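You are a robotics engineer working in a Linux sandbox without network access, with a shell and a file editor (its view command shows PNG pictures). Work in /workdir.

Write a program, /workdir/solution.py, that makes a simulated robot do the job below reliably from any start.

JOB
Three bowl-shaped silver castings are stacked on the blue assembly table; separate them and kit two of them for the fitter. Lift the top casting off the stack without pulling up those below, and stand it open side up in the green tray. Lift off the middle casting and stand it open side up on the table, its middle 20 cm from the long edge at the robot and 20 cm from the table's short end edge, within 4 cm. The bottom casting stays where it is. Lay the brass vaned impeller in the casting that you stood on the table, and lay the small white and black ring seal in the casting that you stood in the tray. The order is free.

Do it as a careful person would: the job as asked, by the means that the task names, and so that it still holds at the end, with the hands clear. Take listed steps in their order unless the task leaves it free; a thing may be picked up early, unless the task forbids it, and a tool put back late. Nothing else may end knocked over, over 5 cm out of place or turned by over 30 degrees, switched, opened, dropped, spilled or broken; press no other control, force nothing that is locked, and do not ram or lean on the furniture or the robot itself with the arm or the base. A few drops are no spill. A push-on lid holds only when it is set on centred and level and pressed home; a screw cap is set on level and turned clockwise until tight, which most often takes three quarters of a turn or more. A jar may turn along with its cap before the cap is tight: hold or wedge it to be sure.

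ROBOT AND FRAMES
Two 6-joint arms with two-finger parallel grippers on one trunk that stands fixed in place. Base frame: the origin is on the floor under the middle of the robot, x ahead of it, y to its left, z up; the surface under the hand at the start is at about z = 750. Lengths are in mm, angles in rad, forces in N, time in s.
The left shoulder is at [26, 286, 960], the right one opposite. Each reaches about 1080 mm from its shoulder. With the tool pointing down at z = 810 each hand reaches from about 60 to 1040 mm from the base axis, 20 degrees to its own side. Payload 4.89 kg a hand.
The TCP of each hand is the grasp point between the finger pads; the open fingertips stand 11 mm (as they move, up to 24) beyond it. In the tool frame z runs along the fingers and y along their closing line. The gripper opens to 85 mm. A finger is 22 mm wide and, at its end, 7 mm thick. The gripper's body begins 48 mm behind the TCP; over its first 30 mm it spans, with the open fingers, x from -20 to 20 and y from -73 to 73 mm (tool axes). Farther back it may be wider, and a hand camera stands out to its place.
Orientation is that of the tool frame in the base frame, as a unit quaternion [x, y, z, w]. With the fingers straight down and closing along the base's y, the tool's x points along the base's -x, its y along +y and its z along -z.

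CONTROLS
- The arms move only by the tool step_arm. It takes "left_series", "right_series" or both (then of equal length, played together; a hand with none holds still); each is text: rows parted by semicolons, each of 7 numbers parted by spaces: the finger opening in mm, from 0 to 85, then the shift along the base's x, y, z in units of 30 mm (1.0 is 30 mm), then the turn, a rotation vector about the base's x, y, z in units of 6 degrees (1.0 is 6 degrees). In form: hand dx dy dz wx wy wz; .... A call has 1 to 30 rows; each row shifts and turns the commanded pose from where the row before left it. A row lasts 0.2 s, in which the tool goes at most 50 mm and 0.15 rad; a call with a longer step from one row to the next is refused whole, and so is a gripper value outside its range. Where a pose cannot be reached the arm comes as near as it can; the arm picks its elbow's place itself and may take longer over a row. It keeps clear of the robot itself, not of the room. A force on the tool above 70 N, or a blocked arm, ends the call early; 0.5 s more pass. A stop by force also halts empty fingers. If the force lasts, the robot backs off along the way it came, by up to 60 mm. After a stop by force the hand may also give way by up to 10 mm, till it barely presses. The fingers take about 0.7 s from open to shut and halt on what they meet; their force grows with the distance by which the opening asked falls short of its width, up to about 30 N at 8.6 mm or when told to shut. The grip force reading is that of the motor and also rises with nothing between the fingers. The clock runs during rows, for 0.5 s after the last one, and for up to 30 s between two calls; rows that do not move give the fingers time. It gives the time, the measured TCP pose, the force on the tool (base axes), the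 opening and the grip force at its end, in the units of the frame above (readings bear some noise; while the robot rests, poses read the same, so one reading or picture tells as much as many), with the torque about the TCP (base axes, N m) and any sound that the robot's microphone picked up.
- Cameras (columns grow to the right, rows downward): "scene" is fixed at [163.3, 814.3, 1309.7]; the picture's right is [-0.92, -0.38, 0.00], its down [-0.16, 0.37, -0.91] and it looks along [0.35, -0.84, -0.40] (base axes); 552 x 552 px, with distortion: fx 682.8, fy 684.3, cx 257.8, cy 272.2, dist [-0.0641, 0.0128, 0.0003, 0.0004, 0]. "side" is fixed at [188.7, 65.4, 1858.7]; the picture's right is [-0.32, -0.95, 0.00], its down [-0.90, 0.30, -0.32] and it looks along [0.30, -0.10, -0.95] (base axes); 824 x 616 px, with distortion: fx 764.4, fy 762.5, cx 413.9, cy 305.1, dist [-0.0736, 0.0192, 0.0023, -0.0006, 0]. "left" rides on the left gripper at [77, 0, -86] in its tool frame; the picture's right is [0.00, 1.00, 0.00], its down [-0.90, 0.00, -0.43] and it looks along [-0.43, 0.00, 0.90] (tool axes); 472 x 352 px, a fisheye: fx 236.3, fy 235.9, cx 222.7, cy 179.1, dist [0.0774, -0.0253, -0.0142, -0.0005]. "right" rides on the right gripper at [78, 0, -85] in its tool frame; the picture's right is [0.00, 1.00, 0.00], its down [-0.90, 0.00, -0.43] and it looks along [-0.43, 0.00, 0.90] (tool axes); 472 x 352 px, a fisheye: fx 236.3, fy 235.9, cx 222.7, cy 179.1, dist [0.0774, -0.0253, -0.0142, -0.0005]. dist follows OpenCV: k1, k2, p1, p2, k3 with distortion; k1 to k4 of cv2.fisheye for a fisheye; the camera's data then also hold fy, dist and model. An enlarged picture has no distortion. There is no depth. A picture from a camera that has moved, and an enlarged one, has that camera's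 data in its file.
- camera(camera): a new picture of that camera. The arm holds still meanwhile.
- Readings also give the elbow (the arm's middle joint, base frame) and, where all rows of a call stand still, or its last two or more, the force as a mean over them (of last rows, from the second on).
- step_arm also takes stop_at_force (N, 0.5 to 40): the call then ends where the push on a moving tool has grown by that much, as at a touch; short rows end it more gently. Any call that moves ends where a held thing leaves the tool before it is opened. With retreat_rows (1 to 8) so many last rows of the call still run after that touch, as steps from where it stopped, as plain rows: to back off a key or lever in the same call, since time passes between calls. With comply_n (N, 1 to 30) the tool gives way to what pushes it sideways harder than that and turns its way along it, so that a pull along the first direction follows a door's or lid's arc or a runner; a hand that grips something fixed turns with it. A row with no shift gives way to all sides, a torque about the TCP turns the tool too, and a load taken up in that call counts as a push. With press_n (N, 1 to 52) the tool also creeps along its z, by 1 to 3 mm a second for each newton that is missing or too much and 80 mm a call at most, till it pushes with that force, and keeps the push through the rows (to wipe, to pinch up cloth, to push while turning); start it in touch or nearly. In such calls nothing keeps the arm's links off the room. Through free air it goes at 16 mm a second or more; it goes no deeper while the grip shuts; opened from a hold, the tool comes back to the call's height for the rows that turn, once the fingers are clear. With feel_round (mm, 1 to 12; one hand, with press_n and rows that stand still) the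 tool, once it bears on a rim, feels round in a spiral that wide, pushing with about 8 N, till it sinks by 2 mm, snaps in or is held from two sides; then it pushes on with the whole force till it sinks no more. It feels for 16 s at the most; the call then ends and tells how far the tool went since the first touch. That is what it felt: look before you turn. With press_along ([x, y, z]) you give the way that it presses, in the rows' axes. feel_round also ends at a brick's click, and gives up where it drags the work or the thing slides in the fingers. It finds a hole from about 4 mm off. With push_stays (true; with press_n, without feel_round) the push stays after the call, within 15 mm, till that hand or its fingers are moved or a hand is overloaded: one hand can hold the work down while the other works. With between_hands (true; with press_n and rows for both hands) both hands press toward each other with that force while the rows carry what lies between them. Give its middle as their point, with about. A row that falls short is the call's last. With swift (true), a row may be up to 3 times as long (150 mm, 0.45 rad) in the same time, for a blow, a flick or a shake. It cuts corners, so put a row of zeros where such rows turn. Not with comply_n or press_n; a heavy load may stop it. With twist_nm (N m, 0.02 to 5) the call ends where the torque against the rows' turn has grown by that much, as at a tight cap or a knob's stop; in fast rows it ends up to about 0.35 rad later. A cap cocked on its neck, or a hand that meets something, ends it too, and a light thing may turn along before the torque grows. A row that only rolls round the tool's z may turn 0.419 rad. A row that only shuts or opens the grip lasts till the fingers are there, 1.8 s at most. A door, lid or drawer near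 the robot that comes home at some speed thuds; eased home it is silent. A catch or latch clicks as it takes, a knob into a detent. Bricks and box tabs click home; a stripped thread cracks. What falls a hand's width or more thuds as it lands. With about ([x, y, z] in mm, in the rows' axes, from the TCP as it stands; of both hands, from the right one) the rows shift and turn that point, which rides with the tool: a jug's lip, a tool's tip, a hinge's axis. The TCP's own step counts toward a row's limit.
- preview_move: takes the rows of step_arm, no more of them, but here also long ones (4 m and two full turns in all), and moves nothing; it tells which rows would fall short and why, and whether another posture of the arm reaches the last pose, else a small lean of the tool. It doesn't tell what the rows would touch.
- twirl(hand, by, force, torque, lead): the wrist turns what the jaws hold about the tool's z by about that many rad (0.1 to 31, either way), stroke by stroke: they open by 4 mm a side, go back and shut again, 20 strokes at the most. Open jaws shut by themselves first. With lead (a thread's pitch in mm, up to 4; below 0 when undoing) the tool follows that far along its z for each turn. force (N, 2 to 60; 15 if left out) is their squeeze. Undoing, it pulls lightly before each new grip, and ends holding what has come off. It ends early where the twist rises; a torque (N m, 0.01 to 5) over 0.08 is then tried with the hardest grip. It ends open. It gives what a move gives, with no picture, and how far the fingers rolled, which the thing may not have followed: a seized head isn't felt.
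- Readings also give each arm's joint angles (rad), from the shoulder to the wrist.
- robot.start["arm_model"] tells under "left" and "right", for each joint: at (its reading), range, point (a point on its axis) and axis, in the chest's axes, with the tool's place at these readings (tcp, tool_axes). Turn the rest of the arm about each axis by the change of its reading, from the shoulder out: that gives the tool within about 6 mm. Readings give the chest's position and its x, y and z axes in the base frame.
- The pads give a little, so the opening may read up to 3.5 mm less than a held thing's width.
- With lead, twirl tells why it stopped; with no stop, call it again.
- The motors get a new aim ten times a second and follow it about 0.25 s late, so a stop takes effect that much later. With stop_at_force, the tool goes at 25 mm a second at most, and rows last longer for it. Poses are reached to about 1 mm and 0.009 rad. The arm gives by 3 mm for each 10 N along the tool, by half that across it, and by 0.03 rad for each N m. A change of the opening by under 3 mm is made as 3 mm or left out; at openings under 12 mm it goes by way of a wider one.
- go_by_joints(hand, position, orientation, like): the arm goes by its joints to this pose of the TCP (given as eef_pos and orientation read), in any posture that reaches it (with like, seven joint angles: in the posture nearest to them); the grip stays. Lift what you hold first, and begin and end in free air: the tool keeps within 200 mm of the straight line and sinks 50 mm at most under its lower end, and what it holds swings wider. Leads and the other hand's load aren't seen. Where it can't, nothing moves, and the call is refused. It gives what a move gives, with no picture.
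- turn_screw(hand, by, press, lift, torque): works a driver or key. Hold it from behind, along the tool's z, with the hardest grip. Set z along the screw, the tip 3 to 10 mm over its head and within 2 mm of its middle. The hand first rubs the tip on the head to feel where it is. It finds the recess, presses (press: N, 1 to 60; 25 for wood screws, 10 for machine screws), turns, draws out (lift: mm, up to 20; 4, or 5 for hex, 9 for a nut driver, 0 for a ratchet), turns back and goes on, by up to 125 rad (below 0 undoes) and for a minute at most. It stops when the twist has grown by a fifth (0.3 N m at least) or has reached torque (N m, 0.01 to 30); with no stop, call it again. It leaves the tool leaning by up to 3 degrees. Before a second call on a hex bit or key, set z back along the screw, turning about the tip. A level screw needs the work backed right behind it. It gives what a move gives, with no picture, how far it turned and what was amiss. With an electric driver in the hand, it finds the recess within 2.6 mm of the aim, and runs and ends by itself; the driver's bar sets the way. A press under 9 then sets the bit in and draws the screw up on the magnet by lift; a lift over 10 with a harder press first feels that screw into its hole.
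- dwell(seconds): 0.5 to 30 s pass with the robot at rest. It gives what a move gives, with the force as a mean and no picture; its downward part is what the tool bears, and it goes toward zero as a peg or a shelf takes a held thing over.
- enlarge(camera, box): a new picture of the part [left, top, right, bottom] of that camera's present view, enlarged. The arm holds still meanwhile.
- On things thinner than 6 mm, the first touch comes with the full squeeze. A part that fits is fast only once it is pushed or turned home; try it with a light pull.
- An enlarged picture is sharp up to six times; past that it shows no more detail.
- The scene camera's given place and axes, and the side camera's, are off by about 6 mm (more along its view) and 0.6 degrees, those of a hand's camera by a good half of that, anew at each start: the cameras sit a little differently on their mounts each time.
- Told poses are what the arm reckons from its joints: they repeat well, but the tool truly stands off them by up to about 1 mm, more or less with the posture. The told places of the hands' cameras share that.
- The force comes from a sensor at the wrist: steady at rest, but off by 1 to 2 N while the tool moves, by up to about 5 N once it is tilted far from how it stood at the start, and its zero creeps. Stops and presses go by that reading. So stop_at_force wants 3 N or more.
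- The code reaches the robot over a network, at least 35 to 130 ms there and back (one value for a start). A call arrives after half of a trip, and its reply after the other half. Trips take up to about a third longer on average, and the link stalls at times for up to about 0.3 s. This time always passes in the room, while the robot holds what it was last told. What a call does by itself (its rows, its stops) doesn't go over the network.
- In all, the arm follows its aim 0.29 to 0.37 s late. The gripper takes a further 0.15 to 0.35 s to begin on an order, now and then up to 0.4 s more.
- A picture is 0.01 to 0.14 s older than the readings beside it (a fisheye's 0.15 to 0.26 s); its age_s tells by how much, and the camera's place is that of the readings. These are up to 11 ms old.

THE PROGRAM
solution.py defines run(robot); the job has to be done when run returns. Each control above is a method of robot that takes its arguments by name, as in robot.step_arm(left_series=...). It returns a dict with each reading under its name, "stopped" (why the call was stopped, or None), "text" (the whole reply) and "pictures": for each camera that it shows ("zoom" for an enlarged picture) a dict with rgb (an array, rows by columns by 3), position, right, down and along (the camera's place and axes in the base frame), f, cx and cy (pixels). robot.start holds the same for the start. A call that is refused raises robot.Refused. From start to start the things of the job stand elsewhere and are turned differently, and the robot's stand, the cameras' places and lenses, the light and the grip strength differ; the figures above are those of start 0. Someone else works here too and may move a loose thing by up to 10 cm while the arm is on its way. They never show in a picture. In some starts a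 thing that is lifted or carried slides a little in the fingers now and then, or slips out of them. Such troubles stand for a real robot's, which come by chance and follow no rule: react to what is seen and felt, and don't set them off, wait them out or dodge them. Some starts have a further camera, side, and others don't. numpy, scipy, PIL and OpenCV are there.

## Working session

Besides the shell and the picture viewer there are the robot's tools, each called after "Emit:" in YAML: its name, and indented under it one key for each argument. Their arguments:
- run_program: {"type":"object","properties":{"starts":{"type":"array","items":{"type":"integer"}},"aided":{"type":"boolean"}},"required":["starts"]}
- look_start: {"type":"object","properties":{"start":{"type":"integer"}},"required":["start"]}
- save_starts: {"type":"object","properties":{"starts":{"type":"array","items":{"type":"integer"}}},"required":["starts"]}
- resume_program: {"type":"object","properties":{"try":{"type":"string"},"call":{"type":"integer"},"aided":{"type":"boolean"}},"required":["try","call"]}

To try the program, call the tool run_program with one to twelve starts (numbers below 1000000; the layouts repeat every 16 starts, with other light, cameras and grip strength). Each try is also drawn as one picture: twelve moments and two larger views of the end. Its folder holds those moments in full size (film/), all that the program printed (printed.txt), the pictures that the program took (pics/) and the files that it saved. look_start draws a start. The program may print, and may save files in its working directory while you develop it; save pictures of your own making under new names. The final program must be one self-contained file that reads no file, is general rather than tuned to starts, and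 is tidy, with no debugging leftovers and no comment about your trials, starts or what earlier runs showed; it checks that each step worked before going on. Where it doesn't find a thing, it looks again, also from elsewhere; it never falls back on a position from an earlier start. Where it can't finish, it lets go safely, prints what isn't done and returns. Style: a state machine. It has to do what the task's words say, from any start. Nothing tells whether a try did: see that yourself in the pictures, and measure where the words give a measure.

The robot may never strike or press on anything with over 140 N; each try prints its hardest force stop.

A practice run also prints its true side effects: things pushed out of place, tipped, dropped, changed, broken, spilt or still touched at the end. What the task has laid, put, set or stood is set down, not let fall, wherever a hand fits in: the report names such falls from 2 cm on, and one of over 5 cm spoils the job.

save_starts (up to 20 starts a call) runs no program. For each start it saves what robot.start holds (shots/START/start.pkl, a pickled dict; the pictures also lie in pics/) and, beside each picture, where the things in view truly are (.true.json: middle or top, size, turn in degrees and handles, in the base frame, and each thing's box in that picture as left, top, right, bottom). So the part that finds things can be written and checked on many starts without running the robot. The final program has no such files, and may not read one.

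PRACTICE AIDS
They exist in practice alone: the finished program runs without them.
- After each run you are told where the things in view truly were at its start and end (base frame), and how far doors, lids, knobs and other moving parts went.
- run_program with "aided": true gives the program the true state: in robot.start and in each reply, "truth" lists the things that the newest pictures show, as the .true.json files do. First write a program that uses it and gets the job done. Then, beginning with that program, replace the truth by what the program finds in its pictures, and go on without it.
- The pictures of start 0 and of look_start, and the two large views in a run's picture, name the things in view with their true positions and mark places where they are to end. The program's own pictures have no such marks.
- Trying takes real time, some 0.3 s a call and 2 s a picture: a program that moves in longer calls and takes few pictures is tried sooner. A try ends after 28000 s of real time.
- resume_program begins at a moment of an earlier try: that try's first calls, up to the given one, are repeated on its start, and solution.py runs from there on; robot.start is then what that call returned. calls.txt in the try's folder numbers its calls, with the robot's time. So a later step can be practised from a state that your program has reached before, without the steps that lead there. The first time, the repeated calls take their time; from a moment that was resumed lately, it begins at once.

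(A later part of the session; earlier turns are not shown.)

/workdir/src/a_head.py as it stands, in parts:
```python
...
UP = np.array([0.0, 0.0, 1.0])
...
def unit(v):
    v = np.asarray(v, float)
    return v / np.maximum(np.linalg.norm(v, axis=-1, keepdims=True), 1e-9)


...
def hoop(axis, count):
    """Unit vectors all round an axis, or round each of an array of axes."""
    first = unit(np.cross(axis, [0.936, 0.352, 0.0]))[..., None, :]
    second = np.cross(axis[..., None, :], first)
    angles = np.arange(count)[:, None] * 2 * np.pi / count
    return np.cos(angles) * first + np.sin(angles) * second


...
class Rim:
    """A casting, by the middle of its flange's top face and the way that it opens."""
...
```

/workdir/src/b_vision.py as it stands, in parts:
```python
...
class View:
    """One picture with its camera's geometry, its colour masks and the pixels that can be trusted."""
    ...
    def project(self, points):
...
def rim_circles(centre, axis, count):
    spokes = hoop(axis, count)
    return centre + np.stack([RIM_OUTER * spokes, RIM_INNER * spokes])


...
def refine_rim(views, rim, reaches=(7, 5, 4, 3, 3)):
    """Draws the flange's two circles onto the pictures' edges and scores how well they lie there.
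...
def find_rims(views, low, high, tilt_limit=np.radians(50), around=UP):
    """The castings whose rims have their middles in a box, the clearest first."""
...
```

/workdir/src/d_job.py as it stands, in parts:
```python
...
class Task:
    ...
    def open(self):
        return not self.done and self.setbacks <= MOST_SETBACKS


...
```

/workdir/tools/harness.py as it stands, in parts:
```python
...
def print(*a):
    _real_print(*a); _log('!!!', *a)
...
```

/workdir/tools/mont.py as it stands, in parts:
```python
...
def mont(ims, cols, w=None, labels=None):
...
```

Emit:
run_program:
  starts: [1,2,3,6]
  aided: true

```text
start 1: the program ran to its end; ended at 278 s after 150 calls; force stops 0; side effects: none; picture: runs/007_start1/film.png
truly, at the start (base frame, mm): volute casting middle [467.0, 5.0, 897.0], turned -96.0 degrees; finished tray top [584.0, 284.0, 754.0], turned 83.0 degrees; volute casting middle [472.0, -4.0, 841.0], turned -90.0 degrees; brass impeller middle [293.0, 4.0, 758.0], turned 47.0 degrees; shaft seal middle [364.0, 83.0, 759.0], turned -17.0 degrees; cable hank middle [765.0, 386.0, 1135.0], turned -90.0 degrees; cable hank middle [765.0, 511.0, 1155.0], turned -90.0 degrees; finished tray middle [584.0, 284.0, 770.0], turned 83.0 degrees; volute casting middle [470.0, 0.0, 781.0], turned -90.0 degrees; cable hank middle [995.0, 350.0, 1135.0], turned -90.0 degrees
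truly, at the end (base frame, mm): volute casting middle [579.0, 287.0, 785.0], turned -111.0 degrees; finished tray top [584.0, 284.0, 754.0], turned 83.0 degrees; volute casting middle [449.0, -220.0, 781.0], turned -106.0 degrees; line end top [500.0, -50.0, 750.0], turned -90.0 degrees; brass impeller middle [449.0, -219.0, 766.0], turned 45.0 degrees; shaft seal middle [578.0, 303.0, 771.0], turned -100.0 degrees; submersible pump middle [377.0, 539.0, 904.0], turned -84.0 degrees; cable hank middle [765.0, 386.0, 1135.0], turned -90.0 degrees; cable hank middle [765.0, 511.0, 1155.0], turned -90.0 degrees; submersible pump middle [379.0, 633.0, 890.0], turned -94.0 degrees; submersible pump middle [583.0, 582.0, 921.0], turned -96.0 degrees
CHECK_PART (seal): the seal is not in the casting
not found: seal
done: stand the top casting in the tray
done: stand the middle casting on its spot
done: lay the impeller in the casting on the table
NOT DONE: lay the seal in the casting in the tray

start 2: the program ran to its end; ended at 243 s after 129 calls; force stops 0; side effects: none; picture: runs/007_start2/film.png
truly, at the start (base frame, mm): volute casting middle [517.0, -45.0, 897.0], turned -96.0 degrees; finished tray top [739.0, 153.0, 754.0], turned 79.0 degrees; volute casting middle [522.0, -54.0, 841.0], turned -90.0 degrees; brass impeller middle [365.0, 93.0, 758.0], turned 78.0 degrees; shaft seal middle [341.0, -11.0, 759.0], turned -90.0 degrees; cable hank middle [815.0, 336.0, 1135.0], turned -90.0 degrees; cable hank middle [815.0, 461.0, 1155.0], turned -90.0 degrees; submersible pump middle [427.0, 489.0, 904.0], turned -84.0 degrees; submersible pump middle [633.0, 532.0, 921.0], turned -96.0 degrees; finished tray middle [739.0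, 153.0, 770.0], turned 79.0 degrees; cable hank middle [815.0, 586.0, 1175.0], turned -90.0 degrees; volute casting middle [520.0, -50.0, 781.0], turned -90.0 degrees; submersible pump middle [429.0, 583.0, 890.0], turned -94.0 degrees
truly, at the end (base frame, mm): volute casting middle [729.0, 152.0, 785.0], turned -93.0 degrees; finished tray top [739.0, 153.0, 754.0], turned 79.0 degrees; volute casting middle [499.0, -267.0, 781.0], turned -106.0 degrees; line end top [550.0, -100.0, 750.0], turned -90.0 degrees; brass impeller middle [500.0, -269.0, 766.0], turned 76.0 degrees; shaft seal middle [732.0, 167.0, 771.0], turned 180.0 degrees; submersible pump middle [427.0, 489.0, 904.0], turned -84.0 degrees; submersible pump middle [429.0, 583.0, 890.0], turned -94.0 degrees; cable hank middle [815.0, 336.0, 1135.0], turned -90.0 degrees; cable hank middle [815.0, 461.0, 1155.0], turned -90.0 degrees; submersible pump middle [633.0, 532.0, 921.0], turned -96.0 degrees
done: stand the top casting in the tray
done: stand the middle casting on its spot
done: lay the impeller in the casting on the table
done: lay the seal in the casting in the tray

start 3: the program ran to its end; ended at 308 s after 173 calls; force stops 0; side effects: none; picture: runs/007_start3/film.png
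truly, at the start (base frame, mm): volute casting middle [567.0, -45.0, 897.0], turned -96.0 degrees; finished tray top [759.0, 299.0, 754.0], turned -108.0 degrees; volute casting middle [572.0, -54.0, 841.0], turned -90.0 degrees; brass impeller middle [436.0, -126.0, 758.0], turned 51.0 degrees; shaft seal middle [418.0, -48.0, 759.0], turned 67.0 degrees; cable hank middle [865.0, 336.0, 1135.0], turned -90.0 degrees; volute casting middle [570.0, -50.0, 781.0], turned -90.0 degrees; finished tray middle [759.0, 299.0, 770.0], turned -108.0 degrees; cable hank middle [865.0, 461.0, 1155.0], turned -90.0 degrees; submersible pump middle [477.0, 489.0, 904.0], turned -84.0 degrees
truly, at the end (base frame, mm): volute casting middle [744.0, 304.0, 785.0], turned -118.0 degrees; finished tray top [759.0, 299.0, 754.0], turned -108.0 degrees; volute casting middle [550.0, -266.0, 781.0], turned -105.0 degrees; line end top [600.0, -100.0, 750.0], turned -90.0 degrees; brass impeller middle [549.0, -265.0, 766.0], turned 62.0 degrees; shaft seal middle [740.0, 317.0, 771.0], turned -23.0 degrees; submersible pump middle [477.0, 489.0, 904.0], turned -84.0 degrees; submersible pump middle [479.0, 583.0, 890.0], turned -94.0 degrees
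CHECK_CASTING (top): the casting does not stand as it should
GRIP_PART (impeller): the fingers met something on the way down
done: stand the top casting in the tray
done: stand the middle casting on its spot
done: lay the impeller in the casting on the table
done: lay the seal in the casting in the tray

start 6: the program ran to its end; ended at 265 s after 139 calls; force stops 0; side effects: none; picture: runs/007_start6/film.png
truly, at the start (base frame, mm): volute casting middle [567.0, 5.0, 897.0], turned -96.0 degrees; finished tray top [734.0, 303.0, 754.0], turned 128.0 degrees; volute casting middle [572.0, -4.0, 841.0], turned -90.0 degrees; line end top [600.0, -50.0, 750.0], turned -90.0 degrees; brass impeller middle [406.0, -204.0, 758.0], turned -158.0 degrees; shaft seal middle [490.0, 216.0, 759.0], turned -23.0 degrees; cable hank middle [865.0, 386.0, 1135.0], turned -90.0 degrees; cable hank middle [865.0, 511.0, 1155.0], turned -90.0 degrees; submersible pump middle [683.0, 582.0, 921.0], turned -96.0 degrees; finished tray middle [734.0, 303.0, 770.0], turned 128.0 degrees; submersible pump middle [477.0, 539.0, 904.0], turned -84.0 degrees; cable hank middle [865.0, 636.0, 1175.0], turned -90.0 degrees; submersible pump middle [479.0, 633.0, 890.0], turned -94.0 degrees; submersible pump middle [683.0, 680.0, 890.0], turned -89.0 degrees; cable hank middle [865.0, 706.0, 1115.0], turned -90.0 degrees
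truly, at the end (base frame, mm): volute casting middle [728.0, 298.0, 785.0], turned -102.0 degrees; finished tray top [734.0, 303.0, 754.0], turned 128.0 degrees; volute casting middle [550.0, -220.0, 781.0], turned -106.0 degrees; line end top [600.0, -50.0, 750.0], turned -90.0 degrees; brass impeller middle [546.0, -220.0, 766.0], turned -158.0 degrees; shaft seal middle [729.0, 311.0, 771.0], turned -23.0 degrees; submersible pump middle [477.0, 539.0, 904.0], turned -84.0 degrees; submersible pump middle [479.0, 633.0, 890.0], turned -94.0 degrees
GRIP_PART (impeller): the fingers shut to 0 mm, which is not the impeller
done: stand the top casting in the tray
done: stand the middle casting on its spot
done: lay the impeller in the casting on the table
done: lay the seal in the casting in the tray
```

```bash
cd /workdir && echo S1; grep -n -A28 "> CHECK_PART seal" runs/007_start1/log.txt | grep -v " cam " | cut -c1-200; echo S3; grep -B14 -A10 '!!! CHECK_C\|!!! GRIP' runs/007_start3/log.txt | cut -c1-260; echo S6;  grep -B16 -A12 '!!! GRIP' runs/007_start6/log.txt | cut -c1-260
```

```text
S1
184:  > CHECK_PART seal t220
185-      #118 t222.6 l [578.  294.  873.1] F [-0.9, -0.5, -2.0] gap 84.8  
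186-      #119 t224.8 l [577.5 215.7 974.5] F [-1.5, 0.0, -1.5] gap 84.8  
188-    find_rims(1) 0.5s: ['[578.1 290.6 820.5] tilt 2.6 score 0.96 err [-0.6  2.2  4.5]']
189-      #121 t227.1 l [533.2 221.8 930.4] F [-0.7, 0.1, -1.1] gap 84.8  
191-    find_rims(2) 0.6s: ['[577.8 289.1 820.7] tilt 1.4 score 0.95 err [-0.5  2.3  4.7]']
192-    find_tray(2) 1.2s: (array([583.8, 286.6, 750. ]), 83, array([-0.2,  2.6,  0. ]))
193-    find_seals(1) 0.1s: []
194-    find_seals(1) 0.1s: []
195-!!! CHECK_PART (seal): the seal is not in the casting
196-  > RECOVER seal t227
197-      #123 t230.6 l [533.3 221.8 930.4] F [-0.7, -0.1, -1.0] gap 84.8  
198-  > SURVEY seal t231
199-      #124 t234.7 l [ 399.8  380.2 1189.6] F [0.3, -0.2, -0.6] gap 84.8  
200-      #125 t237.1 r [ 418.9 -219.8 1149.8] F [0.0, -0.7, 0.3] gap 85.2  
202-      #127 t239.5 r [ 400.5 -380.5 1189.9] F [-0.2, 0.3, 0.2] gap 85.2  
203-      #128 t242.1 l [ 460.3  170.  1149.6] F [0.1, 0.1, -0.3] gap 84.8  
205-    find_seals(1) 0.2s: []
206-    find_seals(1) 0.1s: []
207-      #130 t244.5 l [ 559.9  119.5 1149.8] F [0.1, 0.1, -0.4] gap 84.8  
209-    find_seals(1) 0.2s: []
210-    find_seals(1) 0.2s: []
211-    find_seals(1) 0.1s: []
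212-      #132 t248.0 l [ 400.4  380.9 1190.1] F [0.5, -0.3, -0.1] gap 84.8  
S3
      #32 t55.3 l [730.6 166.1 842.5] F [0.0, 1.0, -3.8] gap 17.7  
      #33 t56.8 l [730.8 166.  842.2] F [0.9, 0.6, -0.9] gap 17.7  
      #34 t58.0 l [730.8 166.  842.2] F [1.2, 0.5, -0.9] gap 17.7  
      #35 t59.7 l [730.7 166.5 841.4] F [-0.1, 0.5, -0.1] gap 37.7  
      #36 t62.1 l [735.6 153.8 902. ] F [0.0, 0.8, 0.0] gap 37.7  
  > CHECK_CASTING top t62
      #37 t64.0 l [735.6 153.9 902. ] F [0.1, 1.0, -0.1] gap 85.3  
      #38 t68.3 l [740.  194.6 969.2] F [0.2, 0.4, -0.9] gap 85.3  
      #39 cam left [('volute', [724.0, 226.0, 805.0], 22), ('volute', [572.0, -54.0, 841.0], 11), ('brass ', [436.0, -126.0, 758.0], 0), ('shaft ', [418.0, -48.0, 759.0], 0), ('finish', [759.0, 299.0, 770.0], 0), ('volute', [570.0, -50.0, 781.0], 0)]
    find_rims(1) 0.6s: ['[723.  237.  829.2] tilt 22.3 score 0.97 err [-4.9 -0.1 -4.5]']
      #40 t70.6 l [678.  168.2 938.9] F [0.2, 0.7, 0.0] gap 85.3  
      #41 cam left [('volute', [724.0, 226.0, 805.0], 22), ('volute', [572.0, -54.0, 841.0], 11), ('brass ', [436.0, -126.0, 758.0], 0), ('shaft ', [418.0, -48.0, 759.0], 0), ('finish', [759.0, 299.0, 770.0], 0), ('volute', [570.0, -50.0, 781.0], 0)]
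    find_rims(2) 0.6s: ['[722.7 236.4 829.3] tilt 22.3 score 0.98 err [-4.9 -0.8 -4.4]']
    find_tray(2) 0.8s: (array([753.6, 297.4, 750. ]), 72, array([-5.4, -1.6,  0. ]))
!!! CHECK_CASTING (top): the casting does not stand as it should
  > RECOVER top t71
      #42 t73.2 l [678.1 168.3 939. ] F [0.2, 0.6, 0.0] gap 85.3  
  > CHOOSE top t73
  > FIND_CASTING top t73
      #43 t74.5 l [678.1 168.3 939. ] F [0.2, 0.9, -0.1] gap 85.3  
      #44 t78.6 l [762.7 283.4 987.8] F [-0.6, -0.4, 0.1] gap 85.3  
      #45 cam left [('volute', [724.0, 226.0, 805.0], 22), ('volute', [572.0, -54.0, 841.0], 11), ('brass ', [436.0, -126.0, 758.0], 0), ('shaft ', [418.0, -48.0, 759.0], 0), ('finish', [759.0, 299.0, 770.0], 0)]
    find_rims(1) 0.6s: ['[728.2 231.8 830.4] tilt 23.5 score 0.99 err [ 0.8 -6.1 -3. ]']
      #46 t80.9 l [773.9 222.8 959.8] F [0.1, -0.2, 0.9] gap 85.3  
      #47 cam left [('volute', [724.0, 226.0, 805.0], 22), ('volute', [572.0, -54.0, 841.0], 11), ('brass ', [436.0, -126.0, 758.0], 0), ('shaft ', [418.0, -48.0, 759.0], 0), ('finish', [759.0, 299.0, 770.0], 0), ('volute', [570.0, -50.0, 781.0], 0)]
--
    find_rims(2) 0.6s: ['[566.8 -48.5 809.4] tilt 1.0 score 0.95 err [-3.   2.  -2.6]']
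  > CHOOSE middle t183
  > FIND_PART impeller t183
      #106 t185.0 r [600.6 -92.7 933.4] F [0.1, 0.2, 0.2] gap 85.3  
      #107 t187.1 r [ 459.4 -127.4  919.4] F [0.6, 0.3, -0.1] gap 85.3  
      #108 cam right [('volute', [744.0, 304.0, 785.0], 0), ('volute', [550.0, -266.0, 781.0], 0), ('brass ', [436.0, -126.0, 758.0], 0), ('shaft ', [418.0, -48.0, 759.0], 0), ('volute', [570.0, -50.0, 781.0], 0)]
    find_impellers(1) 0.0s: [(array([ 432.6, -124.4,  750. ]), 0.94, array([-3.4,  1.6,  0. ]))]
  > GRIP_PART impeller t187
      #109 t188.8 r [ 459.5 -127.4  919.4] F [0.3, 0.1, -0.4] gap 80.3  
      #110 t190.7 r [ 432.7 -124.2  833.8] F [0.4, 0.4, 0.3] gap 80.3  
      #111 cam right [('volute', [744.0, 304.0, 785.0], 0), ('volute', [550.0, -266.0, 781.0], 0), ('brass ', [436.0, -126.0, 758.0], 0), ('shaft ', [418.0, -48.0, 759.0], 0), ('volute', [570.0, -50.0, 781.0], 0)]
    find_impellers(1) 0.0s: [(array([ 434.7, -123.7,  750. ]), 0.93, array([-1.3,  2.3,  0. ]))]
      #112 t192.2 r [ 434.8 -123.4  829.6] F [-0.3, 0.0, 0.3] gap 80.3  
      #113 t196.2 r [ 434.9 -124.1  778. ] F [0.7, 0.3, 1.7] gap 80.3 5.0 stopped in row 16 (right hand): the force on the tool changed by as much as was asked; the commanded pose now lies on the row's line, as far along as 
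!!! GRIP_PART (impeller): the fingers met something on the way down
  > RECOVER impeller t196
      #114 t197.4 r [ 434.9 -124.1  778.1] F [0.6, 0.1, 1.7] gap 80.3  
      #115 t199.8 r [ 435.4 -123.7  837.7] F [0.1, 0.0, -0.6] gap 80.3  
  > CHOOSE impeller t200
  > FIND_PART impeller t200
      #116 t201.5 r [ 435.4 -123.7  837.7] F [0.2, 0.3, -0.8] gap 85.3  
      #117 t203.3 r [ 459.3 -123.6  919.2] F [0.1, 0.1, -0.8] gap 85.3  
      #118 cam right [('volute', [744.0, 304.0, 785.0], 0), ('volute', [550.0, -266.0, 781.0], 0), ('brass ', [412.0, -189.0, 758.0], 0), ('shaft ', [418.0, -48.0, 759.0], 0), ('volute', [570.0, -50.0, 781.0], 0)]
    find_impellers(1) 0.0s: [(array([ 409. , -185.8,  750. ]), 0.95, array([-3. ,  3.2,  0. ]))]
  > GRIP_PART impeller t203
S6
      #69 cam right [('volute', [728.0, 298.0, 785.0], 0), ('volute', [550.0, -220.0, 781.0], 0), ('brass ', [406.0, -204.0, 758.0], 0), ('shaft ', [490.0, 216.0, 759.0], 0), ('volute', [570.0, 0.0, 781.0], 0), ('finish', [734.0, 303.0, 770.0], 0)]
    find_rims(2) 0.5s: ['[562.4  -0.3 815.2] tilt 0.4 score 0.96 err [-7.4 -0.4  3.2]']
  > CHOOSE middle t129
  > FIND_PART impeller t129
      #70 t131.4 r [596.2 -44.5 939.9] F [-0.2, 0.2, 0.0] gap 85.2  
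      #71 t134.0 r [ 430.2 -207.7  919. ] F [-0.1, 0.1, -0.1] gap 85.2  
      #72 cam right [('volute', [728.0, 298.0, 785.0], 0), ('volute', [550.0, -220.0, 781.0], 0), ('brass ', [406.0, -204.0, 758.0], 0), ('shaft ', [490.0, 216.0, 759.0], 0), ('volute', [570.0, 0.0, 781.0], 0)]
    find_impellers(1) 0.0s: [(array([ 399.3, -204.3,  750. ]), 0.99, array([-6.7, -0.3,  0. ]))]
  > GRIP_PART impeller t134
      #73 t135.7 r [ 430.4 -207.6  919. ] F [0.1, -0.1, 0.2] gap 80.4  
      #74 t137.7 r [ 399.8 -203.9  834.4] F [0.3, -0.7, 0.1] gap 80.4  
      #75 cam right [('volute', [728.0, 298.0, 785.0], 0), ('volute', [550.0, -220.0, 781.0], 0), ('brass ', [406.0, -204.0, 758.0], 0), ('shaft ', [490.0, 216.0, 759.0], 0), ('volute', [570.0, 0.0, 781.0], 0)]
    find_impellers(1) 0.0s: [(array([ 402.6, -202. ,  750. ]), 0.84, array([-3.4,  2. ,  0. ]))]
      #76 t139.3 r [ 402.4 -202.4  828.7] F [-0.4, -0.5, 0.4] gap 80.4  
      #77 t143.3 r [ 403.  -202.3  775. ] F [-0.1, -0.4, 0.6] gap 80.4 5.0 
      #78 t145.6 r [ 402.9 -202.2  774.3] F [0.0, -0.3, 0.3] gap 0.0  
!!! GRIP_PART (impeller): the fingers shut to 0 mm, which is not the impeller
  > RECOVER impeller t146
      #79 t146.9 r [ 402.9 -202.2  774.2] F [-0.1, -0.5, 0.5] gap 0.0  
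      #80 t148.7 r [ 402.9 -202.2  774.2] F [0.0, -0.2, 0.5] gap 22.0  
      #81 t151.2 r [ 402.6 -202.5  834.2] F [-0.1, -0.5, -0.3] gap 22.0  
  > CHOOSE impeller t151
  > FIND_PART impeller t151
      #82 t153.2 r [ 402.6 -202.4  834.2] F [-0.4, -0.7, -0.5] gap 85.2  
      #83 t155.2 r [ 427.3 -202.4  919. ] F [-0.2, -0.4, -0.5] gap 85.2  
      #84 cam right [('volute', [728.0, 298.0, 785.0], 0), ('volute', [550.0, -220.0, 781.0], 0), ('brass ', [445.0, -126.0, 758.0], 0), ('shaft ', [490.0, 216.0, 759.0], 0), ('volute', [570.0, 0.0, 781.0], 0)]
    find_impellers(1) 0.0s: [(array([ 437.9, -123.7,  750. ]), 0.91, array([-7.1,  2.3,  0. ]))]
  > GRIP_PART impeller t155
      #85 t157.0 r [ 427.2 -202.3  918.9] F [-0.3, -0.9, -0.6] gap 80.4  
```

```bash
cd /workdir && sed -n '1,200p' runs/007_start3/log.txt | sed -n '/> GRIP_CASTING top/,/> CHECK_CASTING top/p' | cut -c1-260 | head -60
```

```text
  > GRIP_CASTING top t19
      #12 t21.7 l [ 572.6  -13.2 1056.1] F [-0.8, 0.0, 0.6] gap 48.4  
      #13 t23.7 l [ 568.9  -72.5 1009.7] F [-0.8, -0.2, -0.2] gap 48.4  
      #14 cam left [('volute', [567.0, -45.0, 897.0], 36), ('volute', [572.0, -54.0, 841.0], 11), ('brass ', [436.0, -126.0, 758.0], 0), ('shaft ', [418.0, -48.0, 759.0], 0), ('volute', [570.0, -50.0, 781.0], 0)]
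    refine_rim(1) 0.0s: [561.3 -33.2 919.4] tilt 36.5 score 0.94 err [ 3.4 -4.3 -2.5]
      #15 t28.3 l [580.9 -89.2 949.2] F [-1.0, 0.0, 0.6] gap 48.4 5.0 
      #16 t29.5 l [580.9 -89.2 949.1] F [-1.0, 0.1, 0.9] gap 48.4  
      #17 t31.4 l [580.8 -88.9 948.7] F [-1.4, 1.4, 0.8] gap 17.9  
      #18 t33.6 l [580.7 -88.9 971.2] F [-0.7, -0.2, -4.2] gap 17.7  
      #19 t34.9 l [580.7 -88.8 971.1] F [-0.7, -0.3, -4.1] gap 17.7  
  > CARRY_CASTING top t35
      #20 cam left [('volute', [570.0, -50.0, 919.0], 37), ('volute', [572.0, -54.0, 841.0], 11), ('brass ', [436.0, -126.0, 758.0], 0), ('shaft ', [418.0, -48.0, 759.0], 0), ('volute', [570.0, -50.0, 781.0], 0)]
    refine_rim(1) 0.0s: [562.6 -35.3 940.4] tilt 32.5 score 0.26 err [ 0.8  0.3 -4.8]
    find_rims(1) 0.3s: ['[568.  -34.5 913.6] tilt 28.3 score 0.42 err [  3.9   2.  -32.7]']
      #21 t41.0 l [746.1 192.3 903.9] F [-0.2, 0.8, -4.7] gap 17.7  
      #22 cam left [('volute', [739.0, 252.0, 876.0], 10), ('volute', [572.0, -54.0, 841.0], 11), ('brass ', [436.0, -126.0, 758.0], 0), ('shaft ', [418.0, -48.0, 759.0], 0), ('finish', [759.0, 299.0, 770.0], 0), ('volute', [570.0, -50.0, 781.0], 0)]
    refine_rim(1) 0.0s: [741.  268.1 879.2] tilt 1.1 score 0.43 err [  1.5  16.3 -27.8]
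    find_rims(1) 0.3s: ['[760.5 293.3 869.8] tilt 6.4 score 0.58 err [ 25.   41.2 -37. ]']
    find_tray(1) 0.5s: None
      #23 cam scene [('volute', [739.0, 252.0, 876.0], 10), ('volute', [572.0, -54.0, 841.0], 11), ('brass ', [436.0, -126.0, 758.0], 0), ('shaft ', [418.0, -48.0, 759.0], 0), ('finish', [759.0, 299.0, 770.0], 0), ('volute', [570.0, -50.0, 781.0], 0)]
      #24 cam side [('volute', [739.0, 252.0, 876.0], 10), ('volute', [572.0, -54.0, 841.0], 11), ('brass ', [436.0, -126.0, 758.0], 0), ('shaft ', [418.0, -48.0, 759.0], 0), ('finish', [759.0, 299.0, 770.0], 0), ('volute', [570.0, -50.0, 781.0], 0)]
    find_tray(3) 0.9s: (array([762.9, 294.6, 750. ]), 72, array([ 3.9, -4.4,  0. ]))
      #25 t44.6 l [730.1 166.  915.3] F [0.4, 0.8, -4.2] gap 17.7  
      #26 cam left [('volute', [720.0, 226.0, 889.0], 8), ('volute', [572.0, -54.0, 841.0], 11), ('brass ', [436.0, -126.0, 758.0], 0), ('shaft ', [418.0, -48.0, 759.0], 0), ('finish', [759.0, 299.0, 770.0], 0), ('volute', [570.0, -50.0, 781.0], 0)]
    refine_rim(1) 0.0s: [740.2 269.4 878.2] tilt 1.1 score 0.55 err [ 20.7  43.7 -41.8]
    find_rims(1) 0.3s: ['[740.2 269.4 878.2] tilt 1.1 score 0.55 err [ 20.7  43.7 -41.8]']
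    find_tray(1) 0.4s: None
      #27 cam scene [('volute', [720.0, 226.0, 889.0], 8), ('volute', [572.0, -54.0, 841.0], 11), ('brass ', [436.0, -126.0, 758.0], 0), ('shaft ', [418.0, -48.0, 759.0], 0), ('finish', [759.0, 299.0, 770.0], 0), ('volute', [570.0, -50.0, 781.0], 0)]
      #28 cam side [('volute', [720.0, 226.0, 889.0], 8), ('volute', [572.0, -54.0, 841.0], 11), ('brass ', [436.0, -126.0, 758.0], 0), ('shaft ', [418.0, -48.0, 759.0], 0), ('finish', [759.0, 299.0, 770.0], 0), ('volute', [570.0, -50.0, 781.0], 0)]
    find_tray(3) 0.7s: (array([763.3, 294.5, 750. ]), 72, array([ 4.3, -4.5,  0. ]))
  > STAND_CASTING top t45
      #29 t47.5 l [730.2 166.1 915.3] F [0.6, 0.9, -4.3] gap 17.7  
      #30 t50.7 l [730.3 165.8 864.8] F [-0.1, 0.0, -4.6] gap 17.7 4.0 
      #31 t54.1 l [730.6 166.  842.5] F [0.3, 0.8, -3.6] gap 17.7 4.0 stopped in row 13 (left hand): the force on the tool changed by as much as was asked; the commanded pose now lies on the row's line, as far along as t
      #32 t55.3 l [730.6 166.1 842.5] F [0.0, 1.0, -3.8] gap 17.7  
      #33 t56.8 l [730.8 166.  842.2] F [0.9, 0.6, -0.9] gap 17.7  
      #34 t58.0 l [730.8 166.  842.2] F [1.2, 0.5, -0.9] gap 17.7  
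      #35 t59.7 l [730.7 166.5 841.4] F [-0.1, 0.5, -0.1] gap 37.7  
      #36 t62.1 l [735.6 153.8 902. ] F [0.0, 0.8, 0.0] gap 37.7  
  > CHECK_CASTING top t62
  > GRIP_CASTING top t81
      #48 t83.5 l [773.8 222.9 959.7] F [0.1, -0.1, 0.1] gap 48.1  
      #49 t85.5 l [712.3 174.9 907.1] F [0.0, -0.3, 0.2] gap 48.1  
      #50 cam left [('volute', [724.0, 226.0, 805.0], 22), ('volute', [572.0, -54.0, 841.0], 11), ('brass ', [436.0, -126.0, 758.0], 0), ('shaft ', [418.0, -48.0, 759.0], 0), ('finish', [759.0, 299.0, 770.0], 0), ('volute', [570.0, -50.0, 781.0], 0)]
    refine_rim(1) 0.0s: [728.4 231.3 829.6] tilt 22.1 score 0.97 err [ 0.8 -5.8 -4.1]
      #51 t90.0 l [710.6 170.6 842.1] F [0.0, -0.4, 0.3] gap 48.1 5.0 
      #52 t91.3 l [710.6 170.6 842.1] F [0.1, -0.4, 0.0] gap 48.1  
      #53 t93.1 l [710.6 171.2 842.9] F [-0.8, 2.4, 3.2] gap 14.8  
      #54 t95.4 l [710.7 170.4 864.3] F [0.0, -0.3, -4.7] gap 14.8  
      #55 t96.6 l [710.7 170.5 864.2] F [-0.1, -0.3, -4.7] gap 14.8  
  > CARRY_CASTING top t97
      #56 cam left [('volute', [731.0, 222.0, 827.0], 21), ('volute', [572.0, -54.0, 841.0], 11), ('brass ', [436.0, -126.0, 758.0], 0), ('shaft ', [418.0, -48.0, 759.0], 0), ('finish', [759.0, 299.0, 770.0], 0), ('volute', [570.0, -50.0, 781.0], 0)]
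    refine_rim(1) 0.0s: [735.8 233.5 840.2] tilt 17.4 score 0.53 err [  3.5   2.3 -16.4]
    find_rims(1) 0.3s: ['[735.5 227.4 851.4] tilt 20.8 score 0.96 err [ 0.7 -5.  -4.6]']
      #57 t99.5 l [717.2 244.6 869.6] F [-0.8, 0.3, -4.6] gap 14.8  
      #58 cam left [('volute', [744.0, 303.0, 854.0], 1), ('volute', [572.0, -54.0, 841.0], 11), ('brass ', [436.0, -126.0, 758.0], 0), ('shaft ', [418.0, -48.0, 759.0], 0), ('finish', [759.0, 299.0, 770.0], 0), ('volute', [570.0, -50.0, 781.0], 0)]
    refine_rim(1) 0.0s: [744.8 298.4 880.3] tilt 0.8 score 0.91 err [ 0.5 -4.9 -4.7]
    find_tray(1) 0.6s: (array([759.9, 296.5, 750. ]), 72, array([ 0.9, -2.5,  0. ]))
  > STAND_CASTING top t100
      #59 t101.5 l [717.1 244.6 869.5] F [-1.0, 0.4, -4.6] gap 14.8  
```

```bash
cd /workdir && cat tools/mont.py tools/dbg.py tools/t_vis.py; ls runs/007_start1/pics | tail -22
```

```text
import sys, cv2, numpy as np
def mont(ims, cols, w=None, labels=None):
    H=max(i.shape[0] for i in ims); W=max(i.shape[1] for i in ims)
    rows=(len(ims)+cols-1)//cols
    M=np.zeros((rows*H,cols*W,3),np.uint8)
    for k,i in enumerate(ims):
        r,c=divmod(k,cols); M[r*H:r*H+i.shape[0],c*W:c*W+i.shape[1]]=i
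        if labels: cv2.putText(M,str(labels[k]),(c*W+4,r*H+18),0,0.6,(0,255,255),2)
    if w and M.shape[1]!=w: M=cv2.resize(M,(w,int(M.shape[0]*w/M.shape[1])),interpolation=cv2.INTER_AREA)
    return M
if __name__=='__main__':
    out,cols,w=sys.argv[1],int(sys.argv[2]),int(sys.argv[3])
    fs=sys.argv[4:]
    cv2.imwrite(out,mont([cv2.imread(f) for f in fs],cols,w or None,[ '/'.join(f.replace('/pics','').split('/')[-2:])[:-4] for f in fs]))
import sys,pickle,time; sys.path.insert(0,'/workdir')
exec(open('src/a_head.py').read()+open('src/b_vision.py').read())
from tools.mont import mont
def views(s):
    st=pickle.load(open(f'shots/{s}/start.pkl','rb'))
    return [View(st['pictures'][h],(np.array(st[h+'_eef_pos']),Rotation.from_quat(st[h+'_orientation']).as_matrix(),gripper_boxes(st[h+'_finger_gap'])[:3])) for h in('left','right')]
def pic(v):
    im=v.rgb[:,:,::-1].astype(np.uint8).copy(); im[~v.clear]=im[~v.clear]//2+np.array([60,0,60],np.uint8); return im
def dots(im,px,col):
    for u in np.asarray(px).reshape(-1,2):
        if 0<=u[0]<im.shape[1]-1 and 0<=u[1]<im.shape[0]-1: im[int(u[1]+.5),int(u[0]+.5)]=col
import sys,pickle,time; sys.path.insert(0,'/workdir')
exec(open('src/a_head.py').read()+open('src/b_vision.py').read())
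from tools.truth import truth
np.set_printoptions(precision=1,suppress=True,linewidth=200)
what=sys.argv[1]
for s in map(int,sys.argv[2:]):
    st=pickle.load(open(f'shots/{s}/start.pkl','rb')); T=sum((truth(s%16+k) for k in (0,16,32)),[])
    g=lambda n:[t for t in T if t['name']==n and 'centre' in t]
    V={h:View(st['pictures'][h],(np.array(st[h+'_eef_pos']),Rotation.from_quat(st[h+'_orientation']).as_matrix(),gripper_boxes(st[h+'_finger_gap'])[:3])) for h in('left','right')}
    top=np.array(max((t['centre'] for t in g('volute casting')),key=lambda c:c[2])); out=[s]; t0=time.time()
    if 'c' in what:
        r=find_table_corner(V.values()); out+=['corner',None if r is None else ((r[0]-top-[-217,-425,0])[:2],round(np.degrees(r[1]),1))]
    if 't' in what:
        r=find_tray(V.values()); tt=g('finished tray')
        out+=['tray',None if r is None or not tt else ((r.centre-tt[0]['centre'])[:2],round((np.degrees(r.yaw)-tt[0]['yaw']+90)%180-90,1))]
    if 'r' in what:
        a=unit([-.29,.51,.81])
        out+=['rim']+[(r.centre-31*r.axis-top,round(float(np.degrees(np.arccos(r.axis@a))),1),round(float(r.score),2)) for r in find_rims(list(V.values()),[300,-300,805],[800,300,960])[:3]]
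    if 'p' in what:
        for n,f in(('brass impeller',find_impellers),('shaft seal',find_seals)):
            out+=[n[:5]]+[[((p-g(n)[0]['centre'])[:2],round(q,2)) for p,q in f(v,750)[:3]] for v in V.values()]
    print(' '.join(map(str,out)).replace('array','').replace('np.float64',''),'%.1fs'%(time.time()-t0),flush=True)
155_right.json
155_right.png
158_left.json
158_left.png
160_left.json
160_left.png
164_right.json
164_right.png
166_right.json
166_right.png
169_left.json
169_left.png
173_right.json
173_right.png
174_scene.json
174_scene.png
175_side.json
175_side.png
178_right.json
178_right.png
180_right.json
180_right.png
```

```bash
cd /workdir && cat > tools/lv.py <<'E'
import sys,pickle,time,glob; sys.path.insert(0,'/workdir')
exec(''.join(open(f'/workdir/src/{n}.py').read() for n in ('a_head','b_vision','c_hand','d_job')))
from tools.mont import mont
np.set_printoptions(precision=1,suppress=True,linewidth=200)
def load(run,n):
    p,tool,truth=pickle.load(open(f'/workdir/runs/{run}/view_{n:03d}.pkl','rb')); v=View(p,tool); v.tool=tool; v.truth=truth; v.raw=p; return v
def pic(v,k=1,mask=True):
    im=np.asarray(v.raw['rgb'])[:,:,::-1].astype(np.uint8).copy()
    if mask: im[~v.clear]=im[~v.clear]//2+np.array([60,0,60],np.uint8)
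    return cv2.resize(im,None,fx=k,fy=k,interpolation=cv2.INTER_CUBIC)
def dots(im,px,col,k=1):
    for u in np.asarray(px).reshape(-1,2):
        if np.all(np.abs(u)<5000): cv2.circle(im,(int((u[0]+.5)*k),int((u[1]+.5)*k)),max(int(k)-1,0),col,-1)
def drawrim(im,v,rim,col,k=1): dots(im,v.project(rim_circles(rim.centre,rim.axis,72)),col,k)
E
python3 - <<'E'
exec(open('/workdir/tools/lv.py').read())
ims=[pic(load('007_start3',n)) for n in (14,20,22,26)]+[pic(load('007_start1',n)) for n in (120,122)]
cv2.imwrite('/workdir/v/a.png',mont(ims,3,1416))
E
```

```text
(no output)
```

View /workdir/v/a.png

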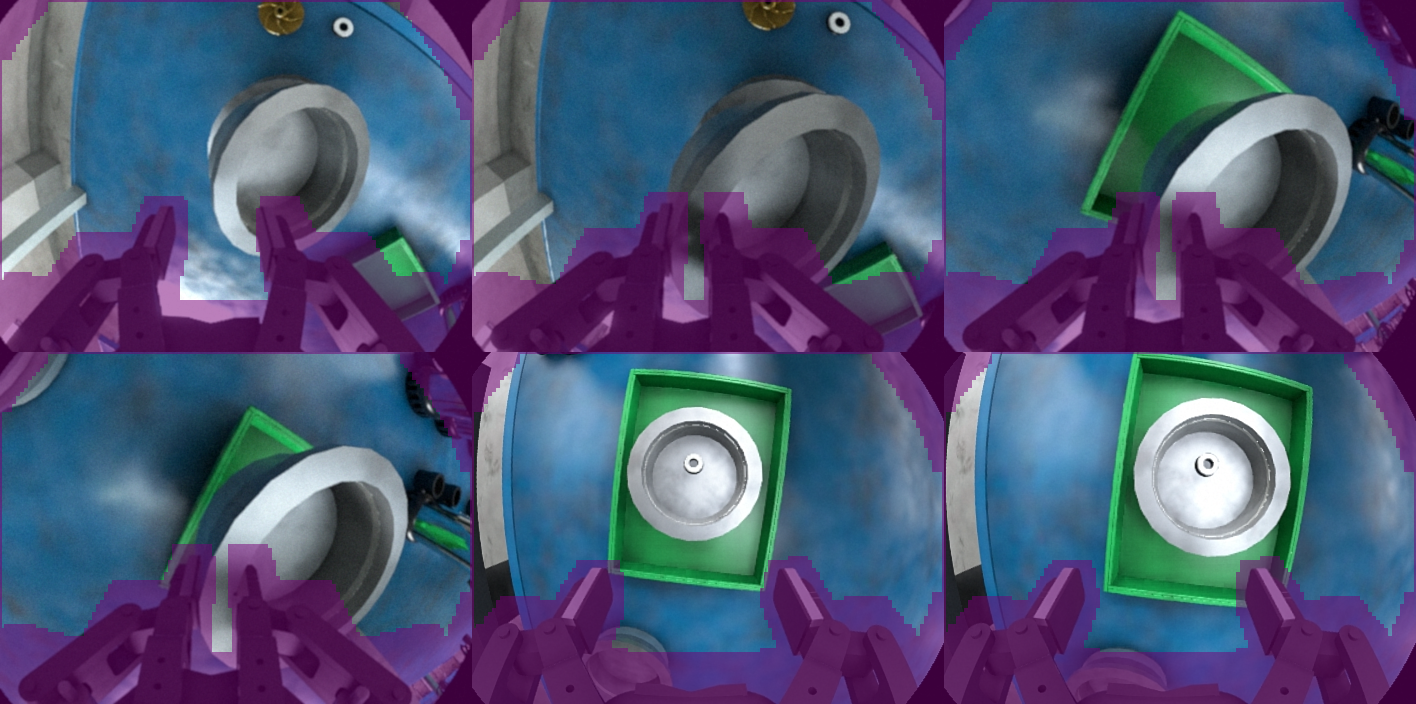

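```bash
cd /workdir && python3 - <<'E'
exec(open('/workdir/tools/lv.py').read())
v=load('007_start3',20)
print(v.raw.get('age_s'), v.tool[0], [t for t in v.truth if t['name'].startswith('vol')][0])
ims=[]
exp=Rim(np.array([561.3,-33.2,919.4+22]),unit([-.29,.51,.81]))
for off in ([0,0,0],[3,-5,0],[5,-8,0]):
    r0=Rim(exp.centre+off,exp.axis)
    r=refine_rim([v],r0); print(r)
    im=pic(v,2); drawrim(im,v,r0,(0,0,255),2); drawrim(im,v,r,(0,255,0),2); ims.append(im[100:600,300:900])
cv2.imwrite('/workdir/v/a.png',mont(ims,3,1500))
E
```

```text
0.21 [580.7 -88.8 971.1] {'name': 'volute casting', 'centre': [570.0, -50.0, 919.0], 'size': [150.0, 150.0, 62.0], 'yaw': -97.0, 'tilt': 37, 'foot_top_z': [832.0, 1005.0]}
Rim(centre=array([563.2, -32.3, 935.2]), axis=array([-0.3,  0.5,  0.8]), score=np.float64(0.15217391304347827))
Rim(centre=array([564.7, -38. , 940.5]), axis=array([-0.3,  0.5,  0.8]), score=np.float64(0.95))
Rim(centre=array([564.8, -40.9, 944.6]), axis=array([-0.3,  0.5,  0.8]), score=np.float64(0.7142857142857143))
```

View /workdir/v/a.png

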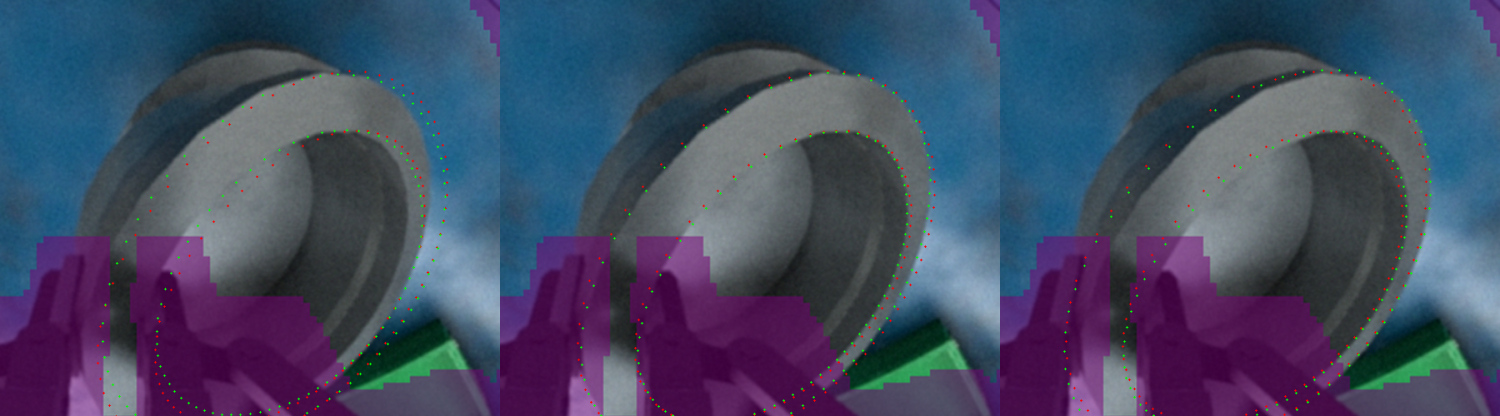

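```bash
cd /workdir && python3 - <<'E'
exec(open('/workdir/tools/lv.py').read())
ims=[]
for run in ('006_start0','007_start1','007_start2','007_start3','007_start6'):
    for f in sorted(glob.glob(f'runs/{run}/view_*.pkl')):
        v=load(run,int(f[-7:-4]))
        s=[t for t in v.truth if t['name']=='shaft seal' and 'centre' in t]
        if not s or not v.fisheye: continue
        c=np.array(s[0]['centre']); 
        if np.linalg.norm(c-v.origin)>330: continue
        u=v.project(c+[0,0,9]).astype(int)
        if 25<u[0]<447 and 25<u[1]<327 and v.clear[u[1],u[0]] and (c[2]>765 or len(ims)%5==0):
            ims.append(cv2.resize(pic(v,1,False)[u[1]-25:u[1]+25,u[0]-25:u[0]+25],(200,200),interpolation=cv2.INTER_CUBIC))
cv2.imwrite('/workdir/v/a.png',mont(ims[:21],7))
E
```

```text
(no output)
```

View /workdir/v/a.png

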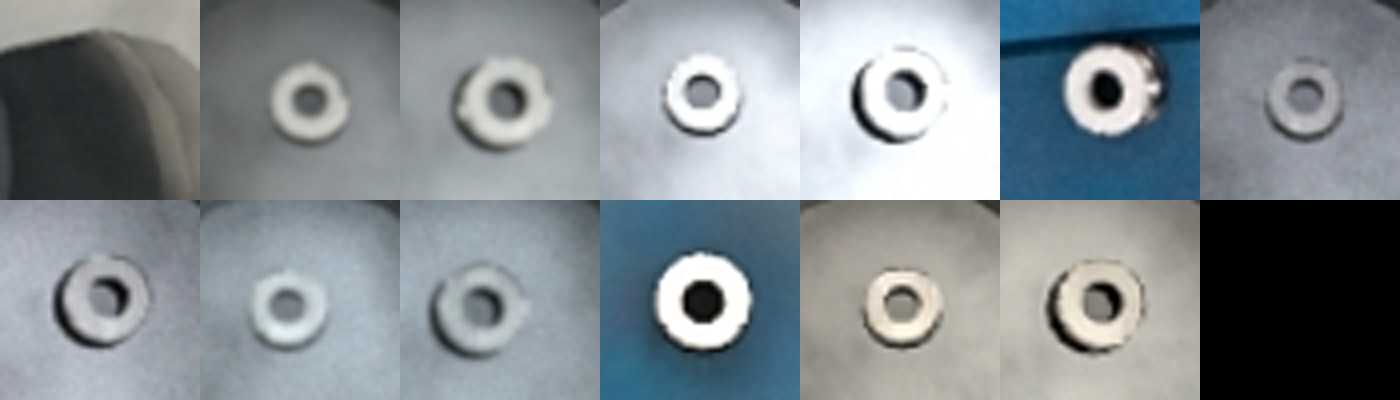

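```bash
cd /workdir && python3 - <<'E'
exec(open('/workdir/tools/lv.py').read())
ims=[]
for run,n in (('007_start1',120),('007_start1',122),('006_start0',120),('006_start0',33),('007_start6',69),('006_start0',67)):
    v=load(run,n)
    cs=[np.array(t['centre'])+[0,0,31] for t in v.truth if t['name'].startswith('vol')]
    c=min(cs,key=lambda c:np.linalg.norm(v.project(c)-[223,130]))
    r=find_rims([v],c-12,c+12,0.2)[0]
    im=pic(v,3,False); drawrim(im,v,r,(0,255,0),3)
    dots(im,v.project(r.centre-55*UP+55*hoop(UP,36)),(0,0,255),3)
    dots(im,v.project(r.centre-55*UP+48*hoop(UP,36)),(255,0,255),3)
    u=(v.project(r.centre)*3).astype(int); ims.append(im[max(u[1]-230,0):u[1]+230,u[0]-230:u[0]+230])
cv2.imwrite('/workdir/v/a.png',mont(ims,3))
E
```

```text
(no output)
```

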